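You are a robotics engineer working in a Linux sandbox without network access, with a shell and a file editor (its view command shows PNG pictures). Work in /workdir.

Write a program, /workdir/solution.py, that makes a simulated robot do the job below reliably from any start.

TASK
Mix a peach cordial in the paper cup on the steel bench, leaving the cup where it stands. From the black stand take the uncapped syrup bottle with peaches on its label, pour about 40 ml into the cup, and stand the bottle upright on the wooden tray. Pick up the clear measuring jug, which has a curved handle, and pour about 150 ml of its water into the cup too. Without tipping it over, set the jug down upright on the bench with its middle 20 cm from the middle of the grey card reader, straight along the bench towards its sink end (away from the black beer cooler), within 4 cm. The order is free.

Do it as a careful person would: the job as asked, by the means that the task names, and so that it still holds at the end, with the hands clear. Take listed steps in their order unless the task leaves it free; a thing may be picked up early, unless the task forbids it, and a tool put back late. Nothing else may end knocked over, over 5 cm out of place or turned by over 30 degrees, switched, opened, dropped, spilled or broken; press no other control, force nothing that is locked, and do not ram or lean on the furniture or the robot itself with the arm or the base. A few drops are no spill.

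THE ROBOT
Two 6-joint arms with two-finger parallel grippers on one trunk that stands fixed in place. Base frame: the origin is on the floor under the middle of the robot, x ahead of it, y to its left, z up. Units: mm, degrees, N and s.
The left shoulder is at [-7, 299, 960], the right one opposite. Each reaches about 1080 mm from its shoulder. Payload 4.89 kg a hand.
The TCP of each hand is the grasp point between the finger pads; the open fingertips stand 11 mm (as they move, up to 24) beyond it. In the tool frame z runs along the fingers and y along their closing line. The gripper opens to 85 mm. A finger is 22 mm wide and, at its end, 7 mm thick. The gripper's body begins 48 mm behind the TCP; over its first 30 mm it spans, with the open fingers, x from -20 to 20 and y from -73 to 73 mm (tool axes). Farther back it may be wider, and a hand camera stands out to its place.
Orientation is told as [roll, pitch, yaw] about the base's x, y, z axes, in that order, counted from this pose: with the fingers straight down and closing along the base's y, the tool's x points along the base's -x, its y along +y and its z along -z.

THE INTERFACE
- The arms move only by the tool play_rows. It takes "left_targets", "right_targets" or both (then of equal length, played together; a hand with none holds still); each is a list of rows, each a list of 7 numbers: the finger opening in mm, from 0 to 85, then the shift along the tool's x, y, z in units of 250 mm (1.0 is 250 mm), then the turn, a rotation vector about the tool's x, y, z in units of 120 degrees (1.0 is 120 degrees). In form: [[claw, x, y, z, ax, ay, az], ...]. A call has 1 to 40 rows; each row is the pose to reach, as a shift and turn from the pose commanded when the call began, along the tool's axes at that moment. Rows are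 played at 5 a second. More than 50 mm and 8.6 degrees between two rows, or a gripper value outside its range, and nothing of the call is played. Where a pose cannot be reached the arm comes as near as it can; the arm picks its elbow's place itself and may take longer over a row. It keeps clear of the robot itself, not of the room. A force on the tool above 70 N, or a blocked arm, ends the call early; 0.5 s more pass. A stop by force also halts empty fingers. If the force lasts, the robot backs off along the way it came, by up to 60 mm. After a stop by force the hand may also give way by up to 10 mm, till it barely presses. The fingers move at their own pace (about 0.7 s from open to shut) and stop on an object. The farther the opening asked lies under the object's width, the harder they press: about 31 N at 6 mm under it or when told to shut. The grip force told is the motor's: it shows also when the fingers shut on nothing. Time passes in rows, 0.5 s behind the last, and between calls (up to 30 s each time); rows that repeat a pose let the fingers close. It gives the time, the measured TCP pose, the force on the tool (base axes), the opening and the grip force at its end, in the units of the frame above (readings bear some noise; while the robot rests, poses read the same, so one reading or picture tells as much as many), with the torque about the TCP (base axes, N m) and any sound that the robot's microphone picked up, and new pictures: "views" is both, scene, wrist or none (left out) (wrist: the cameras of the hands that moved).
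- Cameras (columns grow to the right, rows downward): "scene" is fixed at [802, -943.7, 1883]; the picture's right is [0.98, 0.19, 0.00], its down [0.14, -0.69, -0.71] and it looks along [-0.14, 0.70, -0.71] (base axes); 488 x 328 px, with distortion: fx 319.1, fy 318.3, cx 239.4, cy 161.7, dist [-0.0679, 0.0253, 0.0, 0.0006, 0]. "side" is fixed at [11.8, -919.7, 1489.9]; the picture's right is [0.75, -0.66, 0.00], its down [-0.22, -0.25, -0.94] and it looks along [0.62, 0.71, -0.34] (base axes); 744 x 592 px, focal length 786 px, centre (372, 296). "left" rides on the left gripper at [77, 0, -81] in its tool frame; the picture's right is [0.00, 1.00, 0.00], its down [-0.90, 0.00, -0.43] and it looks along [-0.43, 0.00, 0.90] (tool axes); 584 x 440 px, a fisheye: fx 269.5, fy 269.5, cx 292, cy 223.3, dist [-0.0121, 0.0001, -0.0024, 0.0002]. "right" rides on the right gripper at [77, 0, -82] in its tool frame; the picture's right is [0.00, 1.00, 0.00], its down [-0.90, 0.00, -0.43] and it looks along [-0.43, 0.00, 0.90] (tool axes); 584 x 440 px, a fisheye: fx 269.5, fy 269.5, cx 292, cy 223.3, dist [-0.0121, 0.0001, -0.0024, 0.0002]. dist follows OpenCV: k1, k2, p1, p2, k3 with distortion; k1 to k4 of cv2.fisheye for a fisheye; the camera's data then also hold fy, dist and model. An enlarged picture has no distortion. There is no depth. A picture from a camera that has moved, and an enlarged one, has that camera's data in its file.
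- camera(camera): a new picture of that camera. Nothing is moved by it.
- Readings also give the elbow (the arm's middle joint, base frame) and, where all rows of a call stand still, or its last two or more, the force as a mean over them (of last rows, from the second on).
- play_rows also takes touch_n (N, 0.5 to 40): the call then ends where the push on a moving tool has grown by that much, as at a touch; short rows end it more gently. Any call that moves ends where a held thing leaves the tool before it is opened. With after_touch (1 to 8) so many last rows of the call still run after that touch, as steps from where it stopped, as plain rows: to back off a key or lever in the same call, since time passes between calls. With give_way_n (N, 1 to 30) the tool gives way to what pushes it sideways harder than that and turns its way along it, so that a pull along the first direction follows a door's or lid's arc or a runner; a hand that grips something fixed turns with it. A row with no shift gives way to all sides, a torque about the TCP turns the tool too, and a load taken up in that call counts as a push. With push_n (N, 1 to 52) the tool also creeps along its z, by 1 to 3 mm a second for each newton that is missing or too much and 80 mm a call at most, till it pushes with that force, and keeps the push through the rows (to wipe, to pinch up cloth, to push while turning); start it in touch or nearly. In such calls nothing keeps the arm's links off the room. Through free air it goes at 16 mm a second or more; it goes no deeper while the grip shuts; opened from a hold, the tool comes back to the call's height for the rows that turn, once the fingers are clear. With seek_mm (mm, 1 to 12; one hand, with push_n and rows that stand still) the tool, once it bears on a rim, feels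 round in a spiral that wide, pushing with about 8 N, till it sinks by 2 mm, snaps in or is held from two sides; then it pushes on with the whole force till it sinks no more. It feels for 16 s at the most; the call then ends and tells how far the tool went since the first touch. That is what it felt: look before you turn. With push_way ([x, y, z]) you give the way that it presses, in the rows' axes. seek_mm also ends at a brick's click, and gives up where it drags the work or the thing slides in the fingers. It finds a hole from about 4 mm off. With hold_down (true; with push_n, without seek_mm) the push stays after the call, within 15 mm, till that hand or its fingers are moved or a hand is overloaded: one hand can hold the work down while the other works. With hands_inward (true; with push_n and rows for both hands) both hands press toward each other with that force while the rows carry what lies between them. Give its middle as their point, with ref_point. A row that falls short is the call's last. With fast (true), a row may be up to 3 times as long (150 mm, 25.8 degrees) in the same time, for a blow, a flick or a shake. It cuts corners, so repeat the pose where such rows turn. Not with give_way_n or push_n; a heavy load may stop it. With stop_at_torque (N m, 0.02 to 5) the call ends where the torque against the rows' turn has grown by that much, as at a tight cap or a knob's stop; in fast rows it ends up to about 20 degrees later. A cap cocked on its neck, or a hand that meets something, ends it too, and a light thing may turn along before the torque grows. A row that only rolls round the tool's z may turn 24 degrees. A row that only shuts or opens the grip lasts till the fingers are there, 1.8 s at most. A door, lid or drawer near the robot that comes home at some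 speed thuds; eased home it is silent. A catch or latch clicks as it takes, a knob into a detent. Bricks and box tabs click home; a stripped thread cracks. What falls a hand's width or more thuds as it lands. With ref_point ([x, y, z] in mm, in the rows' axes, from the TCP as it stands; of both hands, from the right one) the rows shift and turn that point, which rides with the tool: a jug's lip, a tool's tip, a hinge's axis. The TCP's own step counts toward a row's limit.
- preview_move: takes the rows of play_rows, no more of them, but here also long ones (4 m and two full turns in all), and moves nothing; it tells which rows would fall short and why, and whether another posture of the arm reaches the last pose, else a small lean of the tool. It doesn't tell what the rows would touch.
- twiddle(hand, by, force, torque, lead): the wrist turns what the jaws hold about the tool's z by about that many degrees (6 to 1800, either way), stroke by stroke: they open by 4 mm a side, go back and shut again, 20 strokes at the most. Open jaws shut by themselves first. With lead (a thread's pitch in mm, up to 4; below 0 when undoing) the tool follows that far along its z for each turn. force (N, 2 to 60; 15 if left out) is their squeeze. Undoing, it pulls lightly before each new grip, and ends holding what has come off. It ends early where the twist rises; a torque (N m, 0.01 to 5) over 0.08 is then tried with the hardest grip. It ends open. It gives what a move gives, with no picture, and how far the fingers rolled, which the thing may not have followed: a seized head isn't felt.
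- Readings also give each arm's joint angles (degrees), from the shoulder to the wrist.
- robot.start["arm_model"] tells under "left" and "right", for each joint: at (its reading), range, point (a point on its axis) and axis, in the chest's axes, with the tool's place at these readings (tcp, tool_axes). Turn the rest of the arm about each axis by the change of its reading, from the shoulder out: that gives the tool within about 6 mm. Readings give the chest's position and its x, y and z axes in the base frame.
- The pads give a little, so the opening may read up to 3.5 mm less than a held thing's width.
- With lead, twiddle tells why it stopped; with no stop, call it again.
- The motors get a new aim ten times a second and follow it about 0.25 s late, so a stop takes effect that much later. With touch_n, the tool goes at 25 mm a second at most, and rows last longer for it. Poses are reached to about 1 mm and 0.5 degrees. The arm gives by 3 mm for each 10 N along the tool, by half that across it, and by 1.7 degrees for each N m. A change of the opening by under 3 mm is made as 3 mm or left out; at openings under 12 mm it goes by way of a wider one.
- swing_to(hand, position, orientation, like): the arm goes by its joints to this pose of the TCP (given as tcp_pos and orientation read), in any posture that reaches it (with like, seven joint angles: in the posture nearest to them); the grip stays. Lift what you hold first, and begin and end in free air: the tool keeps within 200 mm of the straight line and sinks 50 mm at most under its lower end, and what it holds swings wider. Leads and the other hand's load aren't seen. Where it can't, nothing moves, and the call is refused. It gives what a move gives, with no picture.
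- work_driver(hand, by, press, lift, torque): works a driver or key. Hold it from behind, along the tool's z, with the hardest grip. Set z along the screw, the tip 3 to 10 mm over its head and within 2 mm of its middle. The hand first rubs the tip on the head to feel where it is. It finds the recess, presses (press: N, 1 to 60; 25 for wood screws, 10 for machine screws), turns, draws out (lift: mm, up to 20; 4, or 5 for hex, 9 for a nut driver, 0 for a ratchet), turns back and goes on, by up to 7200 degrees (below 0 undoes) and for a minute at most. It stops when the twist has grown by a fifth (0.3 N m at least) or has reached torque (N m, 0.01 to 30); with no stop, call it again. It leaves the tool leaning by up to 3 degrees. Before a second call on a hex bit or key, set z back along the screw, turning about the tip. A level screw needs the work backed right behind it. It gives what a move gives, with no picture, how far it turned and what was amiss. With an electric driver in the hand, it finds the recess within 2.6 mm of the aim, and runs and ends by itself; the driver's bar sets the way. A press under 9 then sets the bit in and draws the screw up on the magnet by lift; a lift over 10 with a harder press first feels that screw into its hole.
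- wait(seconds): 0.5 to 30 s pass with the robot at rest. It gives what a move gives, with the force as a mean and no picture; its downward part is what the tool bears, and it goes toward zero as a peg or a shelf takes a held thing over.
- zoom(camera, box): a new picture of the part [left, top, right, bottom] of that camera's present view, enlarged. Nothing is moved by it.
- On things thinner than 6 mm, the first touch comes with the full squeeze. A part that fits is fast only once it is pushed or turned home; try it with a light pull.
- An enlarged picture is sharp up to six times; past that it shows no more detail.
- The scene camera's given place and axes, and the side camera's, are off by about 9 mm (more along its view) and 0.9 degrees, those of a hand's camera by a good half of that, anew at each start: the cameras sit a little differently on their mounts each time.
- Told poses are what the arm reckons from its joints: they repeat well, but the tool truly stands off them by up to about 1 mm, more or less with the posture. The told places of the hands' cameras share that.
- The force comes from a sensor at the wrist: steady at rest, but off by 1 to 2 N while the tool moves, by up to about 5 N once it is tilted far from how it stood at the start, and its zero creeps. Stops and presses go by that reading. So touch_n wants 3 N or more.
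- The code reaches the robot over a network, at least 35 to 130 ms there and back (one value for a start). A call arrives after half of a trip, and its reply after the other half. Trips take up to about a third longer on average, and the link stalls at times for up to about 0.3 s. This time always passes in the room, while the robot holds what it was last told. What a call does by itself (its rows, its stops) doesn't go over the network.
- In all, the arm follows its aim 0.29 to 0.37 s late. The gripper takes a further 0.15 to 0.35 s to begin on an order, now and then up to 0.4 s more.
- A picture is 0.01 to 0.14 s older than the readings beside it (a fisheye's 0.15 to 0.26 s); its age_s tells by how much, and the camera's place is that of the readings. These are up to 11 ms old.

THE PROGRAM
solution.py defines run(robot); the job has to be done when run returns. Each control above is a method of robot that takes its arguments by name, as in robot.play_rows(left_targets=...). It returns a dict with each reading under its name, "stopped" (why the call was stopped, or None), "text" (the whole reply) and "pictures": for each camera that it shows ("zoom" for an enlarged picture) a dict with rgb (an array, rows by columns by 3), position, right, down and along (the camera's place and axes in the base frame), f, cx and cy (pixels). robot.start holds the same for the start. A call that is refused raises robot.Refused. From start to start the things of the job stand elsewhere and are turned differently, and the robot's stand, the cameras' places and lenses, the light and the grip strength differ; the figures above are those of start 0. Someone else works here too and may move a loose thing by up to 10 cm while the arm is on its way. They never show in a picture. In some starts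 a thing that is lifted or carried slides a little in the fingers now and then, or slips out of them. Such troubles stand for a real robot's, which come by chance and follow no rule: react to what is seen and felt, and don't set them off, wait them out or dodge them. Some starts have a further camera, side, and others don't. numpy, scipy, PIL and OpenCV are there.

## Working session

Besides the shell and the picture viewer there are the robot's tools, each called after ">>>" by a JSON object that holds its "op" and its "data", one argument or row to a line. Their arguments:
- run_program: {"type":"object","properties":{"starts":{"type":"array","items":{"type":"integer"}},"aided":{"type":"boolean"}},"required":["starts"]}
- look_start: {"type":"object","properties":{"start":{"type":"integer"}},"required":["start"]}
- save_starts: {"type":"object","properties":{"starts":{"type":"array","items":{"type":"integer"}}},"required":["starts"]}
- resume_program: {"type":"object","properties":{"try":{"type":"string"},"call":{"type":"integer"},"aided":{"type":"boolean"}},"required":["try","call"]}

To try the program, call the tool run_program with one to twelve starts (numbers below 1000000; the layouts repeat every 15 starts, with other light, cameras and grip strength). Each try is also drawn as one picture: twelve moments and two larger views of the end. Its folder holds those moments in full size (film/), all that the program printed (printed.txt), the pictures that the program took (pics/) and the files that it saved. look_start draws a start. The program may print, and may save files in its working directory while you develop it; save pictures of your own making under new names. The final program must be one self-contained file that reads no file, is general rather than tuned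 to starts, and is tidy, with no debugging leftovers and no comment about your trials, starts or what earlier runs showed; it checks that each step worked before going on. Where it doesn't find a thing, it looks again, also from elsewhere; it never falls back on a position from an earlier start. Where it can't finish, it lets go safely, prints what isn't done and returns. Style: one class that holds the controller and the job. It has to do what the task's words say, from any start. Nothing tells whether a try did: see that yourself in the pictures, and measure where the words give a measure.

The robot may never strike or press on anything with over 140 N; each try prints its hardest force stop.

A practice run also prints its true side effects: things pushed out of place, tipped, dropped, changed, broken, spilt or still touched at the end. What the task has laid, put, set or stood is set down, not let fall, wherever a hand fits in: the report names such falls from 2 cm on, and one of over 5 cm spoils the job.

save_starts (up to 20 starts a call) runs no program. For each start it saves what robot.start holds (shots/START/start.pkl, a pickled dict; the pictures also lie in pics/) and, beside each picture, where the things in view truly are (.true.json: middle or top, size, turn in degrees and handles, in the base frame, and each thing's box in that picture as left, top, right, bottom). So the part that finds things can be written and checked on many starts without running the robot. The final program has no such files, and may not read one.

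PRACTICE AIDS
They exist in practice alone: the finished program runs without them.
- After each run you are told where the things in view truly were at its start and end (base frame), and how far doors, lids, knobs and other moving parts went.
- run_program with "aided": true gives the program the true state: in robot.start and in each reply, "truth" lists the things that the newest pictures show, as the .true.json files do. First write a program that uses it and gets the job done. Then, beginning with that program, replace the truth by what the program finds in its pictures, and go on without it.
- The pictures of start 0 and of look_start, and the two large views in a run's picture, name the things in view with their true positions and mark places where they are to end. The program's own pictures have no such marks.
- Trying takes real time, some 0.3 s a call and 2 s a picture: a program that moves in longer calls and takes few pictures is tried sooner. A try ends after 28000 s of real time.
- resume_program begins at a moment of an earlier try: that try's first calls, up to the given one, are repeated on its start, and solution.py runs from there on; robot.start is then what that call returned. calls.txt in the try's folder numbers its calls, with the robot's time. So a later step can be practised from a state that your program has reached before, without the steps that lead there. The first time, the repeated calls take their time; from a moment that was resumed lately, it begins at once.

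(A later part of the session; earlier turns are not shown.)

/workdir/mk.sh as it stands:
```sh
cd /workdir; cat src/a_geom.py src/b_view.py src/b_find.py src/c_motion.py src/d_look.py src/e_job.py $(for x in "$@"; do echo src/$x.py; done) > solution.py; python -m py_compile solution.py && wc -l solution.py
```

```bash
cd /workdir && cat src/a_geom.py
```

```text
"""Mixes a peach cordial: syrup from the bottle and water from the jug go into the paper cup.

The right hand pours while the left hand's camera reads the level in the cup. Every move is
checked beforehand against a model of the room and of the things found on the bench.
Units are mm, ml, degrees and N; a pose is (position, axes) in the base frame.
"""
import functools
import itertools
import math
import warnings
from types import SimpleNamespace

import cv2
import numpy as np
from scipy import ndimage
from scipy.optimize import least_squares, minimize
from scipy.sparse.csgraph import dijkstra
from scipy.spatial.distance import cdist
from scipy.spatial.transform import Rotation

UP = np.array([0.0, 0.0, 1.0])
FINGERS_DOWN = np.diag([-1.0, 1.0, -1.0])
OTHER = {"left": "right", "right": "left"}

# The arms: link lengths, joint ranges and the hand camera's mount.
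SHOULDER = np.array([60.0, -420.0, 960.0])
UPPER_ARM, FOREARM, WRIST_SIDE, WRIST_STEP, TOOL_LENGTH = 425.0, 392.0, 134.0, 100.0, 242.0
JOINT_RANGE = np.array([[-167, 167], [-92, 109], [12, 155], [-62, 269], [-167, 167], [-171, 171.0]])
MIRROR = {"left": np.array([1.0, -1.0, 1.0]), "right": np.ones(3)}
CAMERA_PLACE = np.array([77.0, 0.0, -81.5])
CAMERA_AXES = np.array([[0.0, -0.9025, -0.4308], [1.0, 0.0, 0.0], [0.0, -0.4308, 0.9025]])

# The furniture as boxes (x0, x1, y0, y1, z0, z1), from the bench's front corner at the cooler end.
BENCH_TOP = 900.0
FURNITURE = {
    "bench": (0, 720, -1500, 0, 0, 900),
    "stand": (235, 760, 95, 580, 0, 900),
    "wall": (710, 920, -1520, 880, 0, 2500),
    "stop cock": (660, 740, -175, -105, 900, 1090),
    "shelf": (482, 740, -1520, -337, 1392, 1425),
    "glasses": (530, 740, -1520, -350, 1425, 1620),
    "bracket": (520, 740, -475, -440, 1335, 1400),
    "bracket foot": (600, 740, -475, -440, 1225, 1400),
    "cooler": (248, 740, 208, 580, 900, 1850),
    "cooler handle": (380, 505, 180, 210, 1130, 1220),
    "bottles": (318, 680, 102, 185, 900, 1230),
    "beer glass": (248, 308, 131, 191, 900, 1060),
    "taps": (105, 250, 260, 500, 1150, 1490),
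    "drip tray": (80, 250, 220, 500, 900, 1075),
    "keg": (-180, 235, -5, 580, 0, 900),
    "counter": (-880, 740, 580, 1180, 0, 1500),
    "plate": (35, 245, -1015, -805, 900, 925),
    "sponge": (350, 740, -1520, -920, 900, 955),
    "spray": (595, 740, -1040, -915, 900, 1180),
    "grill": (400, 740, -1520, -1140, 900, 1120),
    "bottle cap": (560, 615, -115, -62, 900, 930),
}
NEAREST_ROOM = (np.array([250.0, 140.0, 0.0]), np.eye(3))
TRUNK = [(-130, 180, -510, 510, 0, 805), (-135, -50, -45, 65, 0, 1900)]

# The things, each in its own frame: z up from its foot, the jug's x towards its handle.
CUP_HEIGHT, CUP_RADIUS, CUP_ROLL = 112.0, 44.7, 1.6
CUP_FLOOR, CUP_FLOOR_BORE, CUP_TOP_BORE = 1.9, 29.05, 42.0
WALL_HEIGHTS = np.arange(-6, 102, 0.25)
JUG_HEIGHT, JUG_RADIUS, JUG_RIM, JUG_SPOUT, JUG_HANDLE, JUG_MIDDLE = 145.0, 59.5, 58.5, 71.0, 94.5, 7.0
BOTTLE_HEIGHT, BOTTLE_RADIUS, NECK_RADIUS, STRIPE_HEIGHT = 316.0, 38.0, 14.5, 288.0
BOTTLE_PROFILE = [(188, 203, 215.5, 230, 242, 274, 316), (38, 35.6, 30, 21, 17.2, 14.5, 12.8)]
READER_HALF, TRAY_HALF, TRAY_FLOOR = (88.0, 41.0), (174.0, 129.0), 9.0

SYRUP_ML, WATER_ML, JUG_FROM_READER = 40.0, 150.0, 200.0
LIFT, CARRY_MARGINS, FARTHEST_MOVE = 30.0, (26, 16, 9), 100.0


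def unit(v):
    v = np.asarray(v, float)
    return v / np.linalg.norm(v, axis=-1, keepdims=True)


def turn(axis, degrees):
    return Rotation.from_rotvec(unit(axis) * math.radians(degrees)).as_matrix()


def heading(degrees):
    return np.array([math.cos(math.radians(degrees)), math.sin(math.radians(degrees)), 0.0])


def bearing(v):
    return math.degrees(math.atan2(v[1], v[0]))


def wrap(degrees):
    return (degrees + 180.0) % 360.0 - 180.0


def axes_along(z, x):
    """Axes with the given z and an x as near as can be to the given one."""
    z = unit(z)
    x = unit(x - z * np.dot(x, z))
    return np.column_stack([x, np.cross(z, x), z])


def angle_between(a, b):
    return math.degrees(Rotation.from_matrix(a.T @ b).magnitude())


def compose(a, b):
    return a[0] + a[1] @ b[0], a[1] @ b[1]


def invert(a):
    return -a[1].T @ a[0], a[1].T


def shifted(pose, by):
    return pose[0] + by, pose[1]


def line(a, b, mm=20.0, degrees=6.0):
    """Evenly spaced poses after a, up to and including b."""
    spin = Rotation.from_matrix(a[1].T @ b[1]).as_rotvec()
    n = math.ceil(max(1, np.linalg.norm(b[0] - a[0]) / mm, math.degrees(np.linalg.norm(spin)) / degrees))
    parts = np.arange(1, n + 1) / n
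    turns = Rotation.from_rotvec(np.outer(parts, spin)).as_matrix()
    return [(a[0] + (b[0] - a[0]) * s, a[1] @ r) for s, r in zip(parts, turns)]


def lines(poses, mm=20.0):
    """Evenly spaced poses from each of the poses to the next."""
    return [pose for a, b in zip(poses, poses[1:]) for pose in line(a, b, mm)]


def camera_pose(eye, target, roll):
    """The tool pose that has its camera at eye, and the target in view well clear of the fingers."""
    along = unit(target - eye)
    down = turn(along, roll) @ axes_along(along, UP + [0.01, 0, 0])[:, 0]
    axes = np.column_stack([np.cross(down, along), down, along]) @ turn([-1, 0, 0], 6) @ CAMERA_AXES.T
    return eye - axes @ CAMERA_PLACE, axes


def rowdot(a, b):
    return np.sum(a * b, axis=-1)


def forward(hand, joints):
    """TCP positions, tool axes and the arm's corner points for an array of joint angles."""
    q = np.radians(np.atleast_2d(joints))[:, :, None]
    zero = np.zeros_like(q[:, 0])
    ahead = np.hstack([np.cos(q[:, 0]), np.sin(q[:, 0]), zero])
    side = np.cross(UP, ahead)
    pitch = q[:, 1] + q[:, 2] - q[:, 3]
    step = ahead * np.cos(pitch) - UP * np.sin(pitch)
    z = side * np.cos(q[:, 4]) - np.cross(step, side) * np.sin(q[:, 4])
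    x = -step * np.cos(q[:, 5]) - np.cross(z, step) * np.sin(q[:, 5])
    elbow = SHOULDER + UPPER_ARM * (ahead * np.sin(q[:, 1]) + UP * np.cos(q[:, 1]))
    wrist = elbow + FOREARM * (ahead * np.sin(q[:, 1] + q[:, 2]) + UP * np.cos(q[:, 1] + q[:, 2]))
    beside = WRIST_SIDE * side
    centre = wrist + beside + WRIST_STEP * step
    m = MIRROR[hand]
    corners = np.stack([SHOULDER + beside, elbow + beside, elbow, wrist, wrist + beside, centre], 1) * m
    x, z = x * m, z * m
    return corners[:, -1] + TOOL_LENGTH * z, np.stack([x, np.cross(z, x), z], 2), corners


def inverse(hand, poses, wrist):
    """Joint angles for each pose, NaN where it is out of reach; wrist is the fifth joint's sign."""
    m = MIRROR[hand]
    axes = np.array([pose[1] for pose in poses])
    x, z = axes[:, :, 0] * m, axes[:, :, 2] * m
    centre = np.array([pose[0] for pose in poses]) * m - TOOL_LENGTH * z - SHOULDER
    out = np.hypot(centre[:, 0], centre[:, 1])
    q1 = np.arctan2(centre[:, 1], centre[:, 0]) - np.arcsin(WRIST_SIDE / np.maximum(out, 200))
    ahead = np.column_stack([np.cos(q1), np.sin(q1), 0 * q1])
    side = np.cross(UP, ahead)
    q5 = wrist * np.arccos(np.clip(rowdot(z, side), -1, 1))
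    pitch = np.arctan2(-wrist * rowdot(z, ahead), -wrist * z[:, 2])
    step = ahead * np.cos(pitch)[:, None] - np.outer(np.sin(pitch), UP)
    q6 = np.arctan2(-rowdot(x, np.cross(z, step)), -rowdot(x, step))
    far = rowdot(centre - WRIST_STEP * step, ahead)
    high = centre[:, 2] - WRIST_STEP * step[:, 2]
    bend = np.clip((far ** 2 + high ** 2 - UPPER_ARM ** 2 - FOREARM ** 2) / (2 * UPPER_ARM * FOREARM), -1, 1)
    q3 = np.arccos(bend)
    q2 = np.arctan2(far, high) - np.arctan2(FOREARM * np.sin(q3), UPPER_ARM + FOREARM * bend)
    q = np.degrees(np.column_stack([q1, q2, q3, q2 + q3 - pitch, q5, q6]))
    q[:, 3] = (q[:, 3] + 76) % 360 - 76
    within = ((q >= JOINT_RANGE[:, 0]) & (q <= JOINT_RANGE[:, 1])).all(axis=1)
    q[~within | (out < 200)] = np.nan
    return q


def inverse_path(hand, poses, wrist):
    """Like inverse, but also NaN where a joint would have to jump between two poses."""
    q = inverse(hand, poses, wrist)
    q[1:][np.abs(np.diff(q, axis=0)).max(axis=1) > 25] = np.nan
    return q


def joint_line(hand, a, b):
    """Joint angles after a, up to and including b, close enough together to be rows."""
    tcp, axes, _ = forward(hand, np.linspace(a, b, 13))
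    spins = Rotation.from_matrix(axes[:-1].transpose(0, 2, 1) @ axes[1:]).magnitude()
    pace = max(np.linalg.norm(np.diff(tcp, axis=0), axis=1).max() / 40, math.degrees(spins.max()) / 7.5)
    return np.linspace(a, b, math.ceil(max(12 * pace, np.abs(b - a).max() / 9, 1)) + 1)[1:]


def cheapest_chain(costs, strides, leg):
    """The joined legs of a cheap way from node 0 to node 1, or None; leg(a, b) is None where it is barred.

    Steps within the nodes' strides are tried first, as they are seldom barred; then corners are cut.
    """
    leg = functools.cache(leg)
    weights = costs * (1 + (costs / (strides[:, None] + strides)) ** 2)
    for _ in range(120):
        spent, before = dijkstra(weights, indices=0, return_predecessors=True)
        if spent[1] == math.inf:
            return None
        chain = [1]
        while chain[0]:
            chain.insert(0, before[chain[0]])
        barred = [(a, b) for a, b in zip(chain, chain[1:]) if leg(a, b) is None]
        if not barred:
            break
        for a, b in barred:
            weights[a, b] = weights[b, a] = math.inf
    else:
        return None
    path = []
    while len(chain) > 1:
        spent = np.cumsum([0, *costs[chain[:-1], chain[1:]]])
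        skip = next(i for i in range(len(chain) - 1, 0, -1)
                    if costs[chain[0], chain[i]] <= spent[i] and leg(chain[0], chain[i]))
        path, chain = path + leg(chain[0], chain[skip]), chain[skip:]
    return path


def finger_spheres(opening):
    """Spheres (x, y, z, radius) in the tool's frame that cover both fingers."""
    half = opening / 2
    finger = [(half + 3, 12, 12), (half + 9, -8, 14), (half + 19, -28, 16), (half * 0.6 + 38, -48, 16),
              (half * 0.25 + 50, -70, 17)]
    return np.array([(0, side * y, z, r) for side in (-1, 1) for y, z, r in finger], float)


HAND_SPHERES = np.array([(0, 0, -72, 27), (0, 0, -110, 42), (0, 0, -150, 42), (0, 0, -195, 45), (0, 0, -242, 52),
                         (0, 0, -265, 45), (-43, 0, -105, 23), (82, 0, -97, 22), (55, 0, -110, 14)], float)
# Spheres along the links: first corner, second corner, part of the way, radius.
LINK_SPHERES = np.array([(0, 1, s, 60) for s in np.linspace(0.18, 1.05, 7)] + [(1, 2, s, 64) for s in (0.5, 1.05)]
                        + [(2, 3, s, 47) for s in np.linspace(0.15, 1, 8)]
                        + [(3, 4, s, 48) for s in (-0.12, 0.35, 0.7, 1.0)]
                        + [(4, 5, s, 48) for s in (-0.2, 0.5)])


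def arm_spheres(hand, joints, in_tool):
    """Centres (poses by spheres by 3) and radii of spheres that cover the arm and those in its tool."""
    tcp, axes, corners = forward(hand, joints)
    a, b = corners[:, LINK_SPHERES[:, 0].astype(int)], corners[:, LINK_SPHERES[:, 1].astype(int)]
    in_tool = np.vstack([HAND_SPHERES, in_tool])
    held = tcp[:, None] + in_tool[:, :3] @ axes.transpose(0, 2, 1)
    return np.hstack([a + (b - a) * LINK_SPHERES[:, 2:3], held]), np.r_[LINK_SPHERES[:, 3], in_tool[:, 3]]


def gaps_between(a, a_radii, b, b_radii):
    """For each pose, the least gap between two sets of spheres."""
    squares = rowdot(a, a)[:, :, None] + rowdot(b, b)[:, None] - 2 * a @ b.transpose(0, 2, 1)
    return (np.sqrt(np.maximum(squares, 0)) - a_radii[:, None] - b_radii).min(axis=(1, 2))


def own_gaps(centres, radii):
    """For each pose of an arm's spheres, the leeway of its hand, camera and fingers from its own links."""
    hand, fingers = len(LINK_SPHERES), len(LINK_SPHERES) + len(HAND_SPHERES)

    def gaps(part, links):
        return gaps_between(centres[:, part], radii[part], centres[:, :links], radii[:links])

    return np.min([gaps(slice(hand, fingers), 13) + 15, 2 * gaps(slice(fingers - 3, fingers), hand - 3) + 25,
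                   2 * gaps(slice(fingers, None), hand - 3) - 45], axis=0)


def box_distance(points, boxes):
    """How far each point is from the nearest box (x0, x1, y0, y1, z0, z1); below 0 inside one."""
    boxes = np.asarray(boxes, float)
    gap = np.maximum(boxes[:, ::2] - points[..., None, :], points[..., None, :] - boxes[:, 1::2])
    outside = np.sqrt(np.sum(np.maximum(gap, 0) ** 2, axis=-1))
    return (outside + np.minimum(gap.max(axis=-1), 0)).min(axis=-1)


def post_distance(points, place, radius, top):
    """How far each point is from an upright cylinder."""
    aside = np.hypot(points[..., 0] - place[0], points[..., 1] - place[1]) - radius
    above = points[..., 2] - top
    return np.hypot(np.maximum(aside, 0), np.maximum(above, 0)) + np.minimum(np.maximum(aside, above), 0)


def ring(count, radius, z, size):
    return [(*(radius * heading(360 * i / count))[:2], z, size) for i in range(count)]


LOAD_SPHERES = {
    "bottle": np.array(ring(6, 26, 13, 14) + [(0, 0, z, 40) for z in range(45, 200, 30)]
                       + [(0, 0, 228, 27), (0, 0, 260, 16), (0, 0, 285, 15), (0, 0, 305, 14)], float),
    "jug": np.array(ring(8, 38, 14, 15) + ring(10, 52, 137, 9) + [(0, 0, 54, 54), (0, 0, 92, 56), (-67, 0, 140, 6)]
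                    + [(94, 0, z, 13) for z in (45, 70, 95, 125)], float),
}


def load_spheres(grip):
    """Spheres in the tool's frame that cover the thing in a grip, if there is one."""
    if grip is None:
        return np.zeros((0, 4))
    (place, axes), spheres = grip.in_tool, LOAD_SPHERES[grip.thing]
    return np.column_stack([place + spheres[:, :3] @ axes.T, spheres[:, 3]])


def thing_distance(name, pose, points):
    """How far each point is from a thing that stands at pose."""
    p = (points - pose[0]) @ pose[1]
    if name == "cup":
        return post_distance(p, (0, 0), CUP_RADIUS + 1, CUP_HEIGHT)
    if name == "bottle":
        return np.minimum(post_distance(p, (0, 0), BOTTLE_RADIUS + 1, 225), post_distance(p, (0, 0), 18, BOTTLE_HEIGHT))
    if name == "jug":
        parts = [((0, 0), JUG_RADIUS + 1), ((-60, 0), 14), ((70, 0), 14), ((90, 0), 14)]
        return np.min([post_distance(p, at, radius, JUG_HEIGHT) for at, radius in parts], axis=0)
    if name == "reader":
        x, y = READER_HALF
        return box_distance(p, [(-x, x, -y, y, -50, 54)])
    x, y = TRAY_HALF
    return box_distance(p, [(-x, x, -y, 12 - y, -50, 52), (-x, x, y - 12, y, -50, 52),
                            (-x, 12 - x, -y, y, -50, 80), (x - 12, x, -y, y, -50, 80)])


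def other_bottles(place):
    """Boxes for the bottles in the row on the stand, but for one that stands at the place in the room."""
    first, last, front, back, foot, top = FURNITURE["bottles"]
    parts = {"nearer": (first, place[0] - 47), "farther": (place[0] + 47, last)}
    boxes = {}
    for side, (x0, x1) in parts.items():
        if x1 - x0 > BOTTLE_RADIUS:
            boxes[side + " bottles"] = (x0, x1, front, back, foot, top - 85)
            boxes[side + " necks"] = (x0 + 19, x1 - 19, front + 19, back - 19, foot, top)
    return boxes


def standing(place, yaw=0.0, lift=0.0):
    """The pose of a thing that stands on the bench, or that much above it."""
    return np.array([place[0], place[1], BENCH_TOP + lift]), turn(UP, yaw)


# ---- Grips and poses

def looking_down(x, y, z, yaw=0, lean=0):
    return np.array([x, y, z], float), turn(UP, yaw) @ turn([0, -1, 0], lean) @ FINGERS_DOWN


def make_grip(thing, hand, wrist, opening, widths, place, axes, stations, hinge, cost=0):
    """A way to hold a thing: the tool at place and axes in the thing's frame, where it may turn about the hinge.

    The fingers come in at the opening, by way of the stations (back, up), and shut to within the widths.
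    """
    return SimpleNamespace(thing=thing, hand=hand, wrist=wrist, opening=opening, widths=widths, stations=stations,
                           hinge=np.array(hinge, float), in_tool=invert((np.array(place, float), axes)),
                           kind=(thing, wrist, *axes[:, 2]), aims=None, cost=cost)


def aimed(grip, poses):
    """The grip, with the joint angles at which it would have its thing at each of the poses as its aims."""
    return SimpleNamespace(**{**vars(grip), "aims": joints_for(grip, poses)})


def joint_way(joints, aims):
    """The distance to the nearest of the aims that takes neither a folded wrist nor a joint's long way round."""
    q = np.radians(np.vstack([joints, aims]))
    from_fold = np.arctan2(np.sin(q[:, 3] - q[:, 1] - q[:, 2]) * np.sin(q[:, 4]), -np.cos(q[:, 4])) % math.tau
    changes = np.abs(np.degrees(np.column_stack([q[1:] - q[0], from_fold[1:] - from_fold[0]])))
    return np.where(changes.max(axis=1) < 170, np.linalg.norm(changes[:, :6], axis=1), math.inf).min()


def joints_for(grip, poses):
    return inverse(grip.hand, [tool_for(grip, pose) for pose in poses], grip.wrist)


def neck_grip(lean):
    """From above at a slant, with the camera underneath."""
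    axes = axes_along(turn([0, 1, 0], lean) @ heading(0), -UP)
    return make_grip("bottle", "left", 1, 65, (24, 38), (0, 0, 285), axes, [(130, 110), (65, 30)], (0, 0, 305))


def body_grip():
    axes = axes_along(turn([0, 1, 0], 8) @ heading(0), UP)
    return make_grip("bottle", "right", -1, 85, (55, 80), (-3, 0, 140), axes, [(135, 110), (66, 55)], (0, 0, 120))


def handle_grip(side, wrist):
    """From the side, with one finger between the handle's bar and the jug."""
    axes = axes_along(turn(UP, 90 * side) @ turn([0, 1, 0], 30) @ heading(0), UP)
    place = [JUG_HANDLE + 1.5, 0, 80] - 7 * axes[:, 2]
    return make_grip("jug", "right", wrist, 24, (5, 17), place, axes, [(85, 90), (60, 0)], (JUG_HANDLE, 0, 80))


def rim_grip(side, way):
    """From above, on the wall: a last resort for moving a jug whose handle is hemmed in."""
    axes = turn([-side, 0, 0], 3) @ axes_along(turn(UP, way) @ turn([0, 1, 0], 80) @ heading(0), UP)
    place = (0, side * (JUG_RIM - 1), JUG_HEIGHT - 14)
    return make_grip("jug", "right", 1, 40, (2, 10), place, axes, [(22, 125), (9, 50)], place, cost=60)


def tool_for(grip, pose):
    """The tool's pose when the thing in its grip is at pose."""
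    return compose(pose, invert(grip.in_tool))


def slips(x=0.0, y=0.0, z=0.0, pivot=0.0, yaw=0.0):
    """All the slips in a grip (a shift and a turn, in the thing's axes) that the given values make up."""
    return np.stack(np.meshgrid(x, y, z, 0.0, pivot, yaw), -1).reshape(-1, 6)


def slipped(pose, hinge, changes):
    """The places and the axes of a held thing after each of the slips."""
    turns = Rotation.from_rotvec(changes[:, 3:], degrees=True).as_matrix()
    places = hinge + (turns @ (changes[:, :3] - hinge)[:, :, None])[:, :, 0]
    return pose[0] + places @ pose[1].T, pose[1] @ turns


def way_in(grip, tool):
    """The tool's poses at the grip's stations and, last, at the thing."""
    ahead = unit(tool[1][:, 2] * [1, 1, 0])
    return [shifted(tool, up * UP - back * ahead) for back, up in grip.stations] + [tool]


@functools.cache
def parked_body(hand):
    centres, radii = arm_spheres(hand, inverse(hand, [PARKING[hand]], 1), finger_spheres(85))
    return centres[0], radii


def pour_pose(name, cup, way, spin, tilt):
    """The pose of a vessel that is tilted towards the heading way, with its lip over the cup."""
    axes = turn(heading(way + 90), tilt) @ turn(UP, way + spin)
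    if name == "jug":
        lip, foot, short, gap = np.array([-JUG_SPOUT, 0, JUG_HEIGHT]), 52.0, 6.0, 30.0
    else:
        lip, foot, short, gap = turn(UP, -spin) @ [NECK_RADIUS - 2, 0, BOTTLE_HEIGHT], BOTTLE_RADIUS, 12.0, 24.0
    a = math.radians(tilt)
    under = lip[2] * math.cos(a) + (foot - math.hypot(*lip[:2])) * math.sin(a)
    height = max(CUP_HEIGHT + gap, under + LIFT + min(tilt, 15))
    back = short + (2.2 * max(0.0, 40 - tilt) if name == "bottle" else 0.75 * max(0.0, 55 - tilt))
    return cup[0] + height * UP - back * heading(way) - axes @ lip, axes


PARKING = {"left": looking_down(300, 250, 1330), "right": looking_down(300, -250, 1330)}
SURVEY = {"left": [(380, 200, 1330, 0, 0), (440, 90, 1300, 60, 0), (450, 120, 1330, -55, 0), (470, 20, 1340, 5, 25)],
          "right": [(380, -300, 1330, 0, 0), (450, -200, 1300, 55, 0), (450, -420, 1300, -50, 0),
                    (470, -330, 1340, -5, 25)]}
NECK_GRIPS = [neck_grip(30), neck_grip(42), neck_grip(20)]
BODY_GRIP = body_grip()
HANDLE_GRIPS = [handle_grip(side, wrist) for wrist in (1, -1) for side in (1, -1)]
JUG_GRIPS = HANDLE_GRIPS + [rim_grip(side, way) for side in (1, -1) for way in (0, 180)]

# How to look at a thing: the height of its mark, the mm to show around that, the slants to look from,
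# and the least scores that count as a sighting from afar, from near by, and where it has just been seen.
SIGHTS = {
    "cup": SimpleNamespace(height=65, size=85, slants=(33, 50), far=0.35, near=0.45, again=0.35),
    "jug": SimpleNamespace(height=140, size=100, slants=(12, 40), far=0.08, near=0.45, again=0.27),
    "bottle": SimpleNamespace(height=STRIPE_HEIGHT, size=35, slants=(48, 65), far=0.25, near=0.55, again=0.42),
    "reader": SimpleNamespace(height=30, size=115, slants=(8, 40), far=0.55, near=0.7),
    "tray": SimpleNamespace(height=30, size=330, slants=(10, 55), far=0.5, near=0.4),
}

# How to follow a thing in a grip: the slips that may stand for errors at first sight, those that may mend that sight,
# those that may come later, and the least score that counts. Then, for each part of a slip, the score that a change
# of one mm or degree has to gain, and the least change that is allowed for.
SAGS = {"pivot": np.arange(-6, 2), "yaw": np.arange(-6, 6.1, 1.5)}
SLIPS = {
    "bottle": SimpleNamespace(first=slips(np.arange(-11, 9, 0.7), np.arange(-3, 3.1, 0.75), np.arange(-4, 9)),
                              mends=slips(np.arange(-7, 7.1, 0.7), (-1.5, -0.75, 0, 0.75, 1.5), (-2, -1, 0, 1, 2)),
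                              later=slips(y=(-1, 0, 1), z=np.arange(0, -60, -1.5), pivot=np.arange(-18, 19)), least=0.3,
                              doubts=(0.012, 0, 0.016, 0, 0.04, 0), changes=(99, 99, 2.5, 99, 3.5, 99)),
    "jug": SimpleNamespace(first=slips(z=np.arange(-12, 13), **SAGS), mends=slips(),
                           later=slips(z=np.arange(0, -45, -1), **SAGS), least=0.22,
                           doubts=(0, 0, 0.016, 0, 0, 0), changes=(99, 99, 2.5, 99, 99, 99)),
}

# How to pour: the tilt that is still dry (for no weight, and less per N), the greatest tilt, the greatest step,
# the ml still to come for each degree of a step, the least flow in ml a second, the ml that may be missing
# in the end, and the contrast of the drink's edge.
POURING = {
    "bottle": SimpleNamespace(dry=(100, 1.6), most=112, step=0.7, ml_per_degree=55, trickle=2, slack=4, edge=0.2),
    "jug": SimpleNamespace(dry=(77, 4.7), most=85, step=1.0, ml_per_degree=60, trickle=7, slack=8, edge=0.15),
}
```

```bash
cd /workdir && sh mk.sh && awk 'length>120' solution.py | wc -l && grep -nE "truth|open\(|FAKE|_wrap" solution.py; python -m pyflakes solution.py 2>&1 | head; cp solution.py v/solution_v2.py; rm -rf /tmp/src_v2; cp -r src /tmp/src_v2; timeout 500 python t4.py 0 3 2>&1 | tail -5
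```

```text
1875 solution.py
0
python3.13: No module named pyflakes
== 3
Done: 50 ml of syrup and 158 ml of water.
    950 rows 20 s carry16z30 | saw cup | put bottle [725. 210.] 20 room 73 | saw cup | saw reader | way 150,-90 | carry63z90 | saw cup | saw jug | saw tray | saw reader | put bottle [ 987. -404.] 10 room 46 | carry42z30 | saw cup | saw reader | way 350,180 | carry45z30 | saw cup | saw reader | put jug [ 683. -255.] 140 room 51
```

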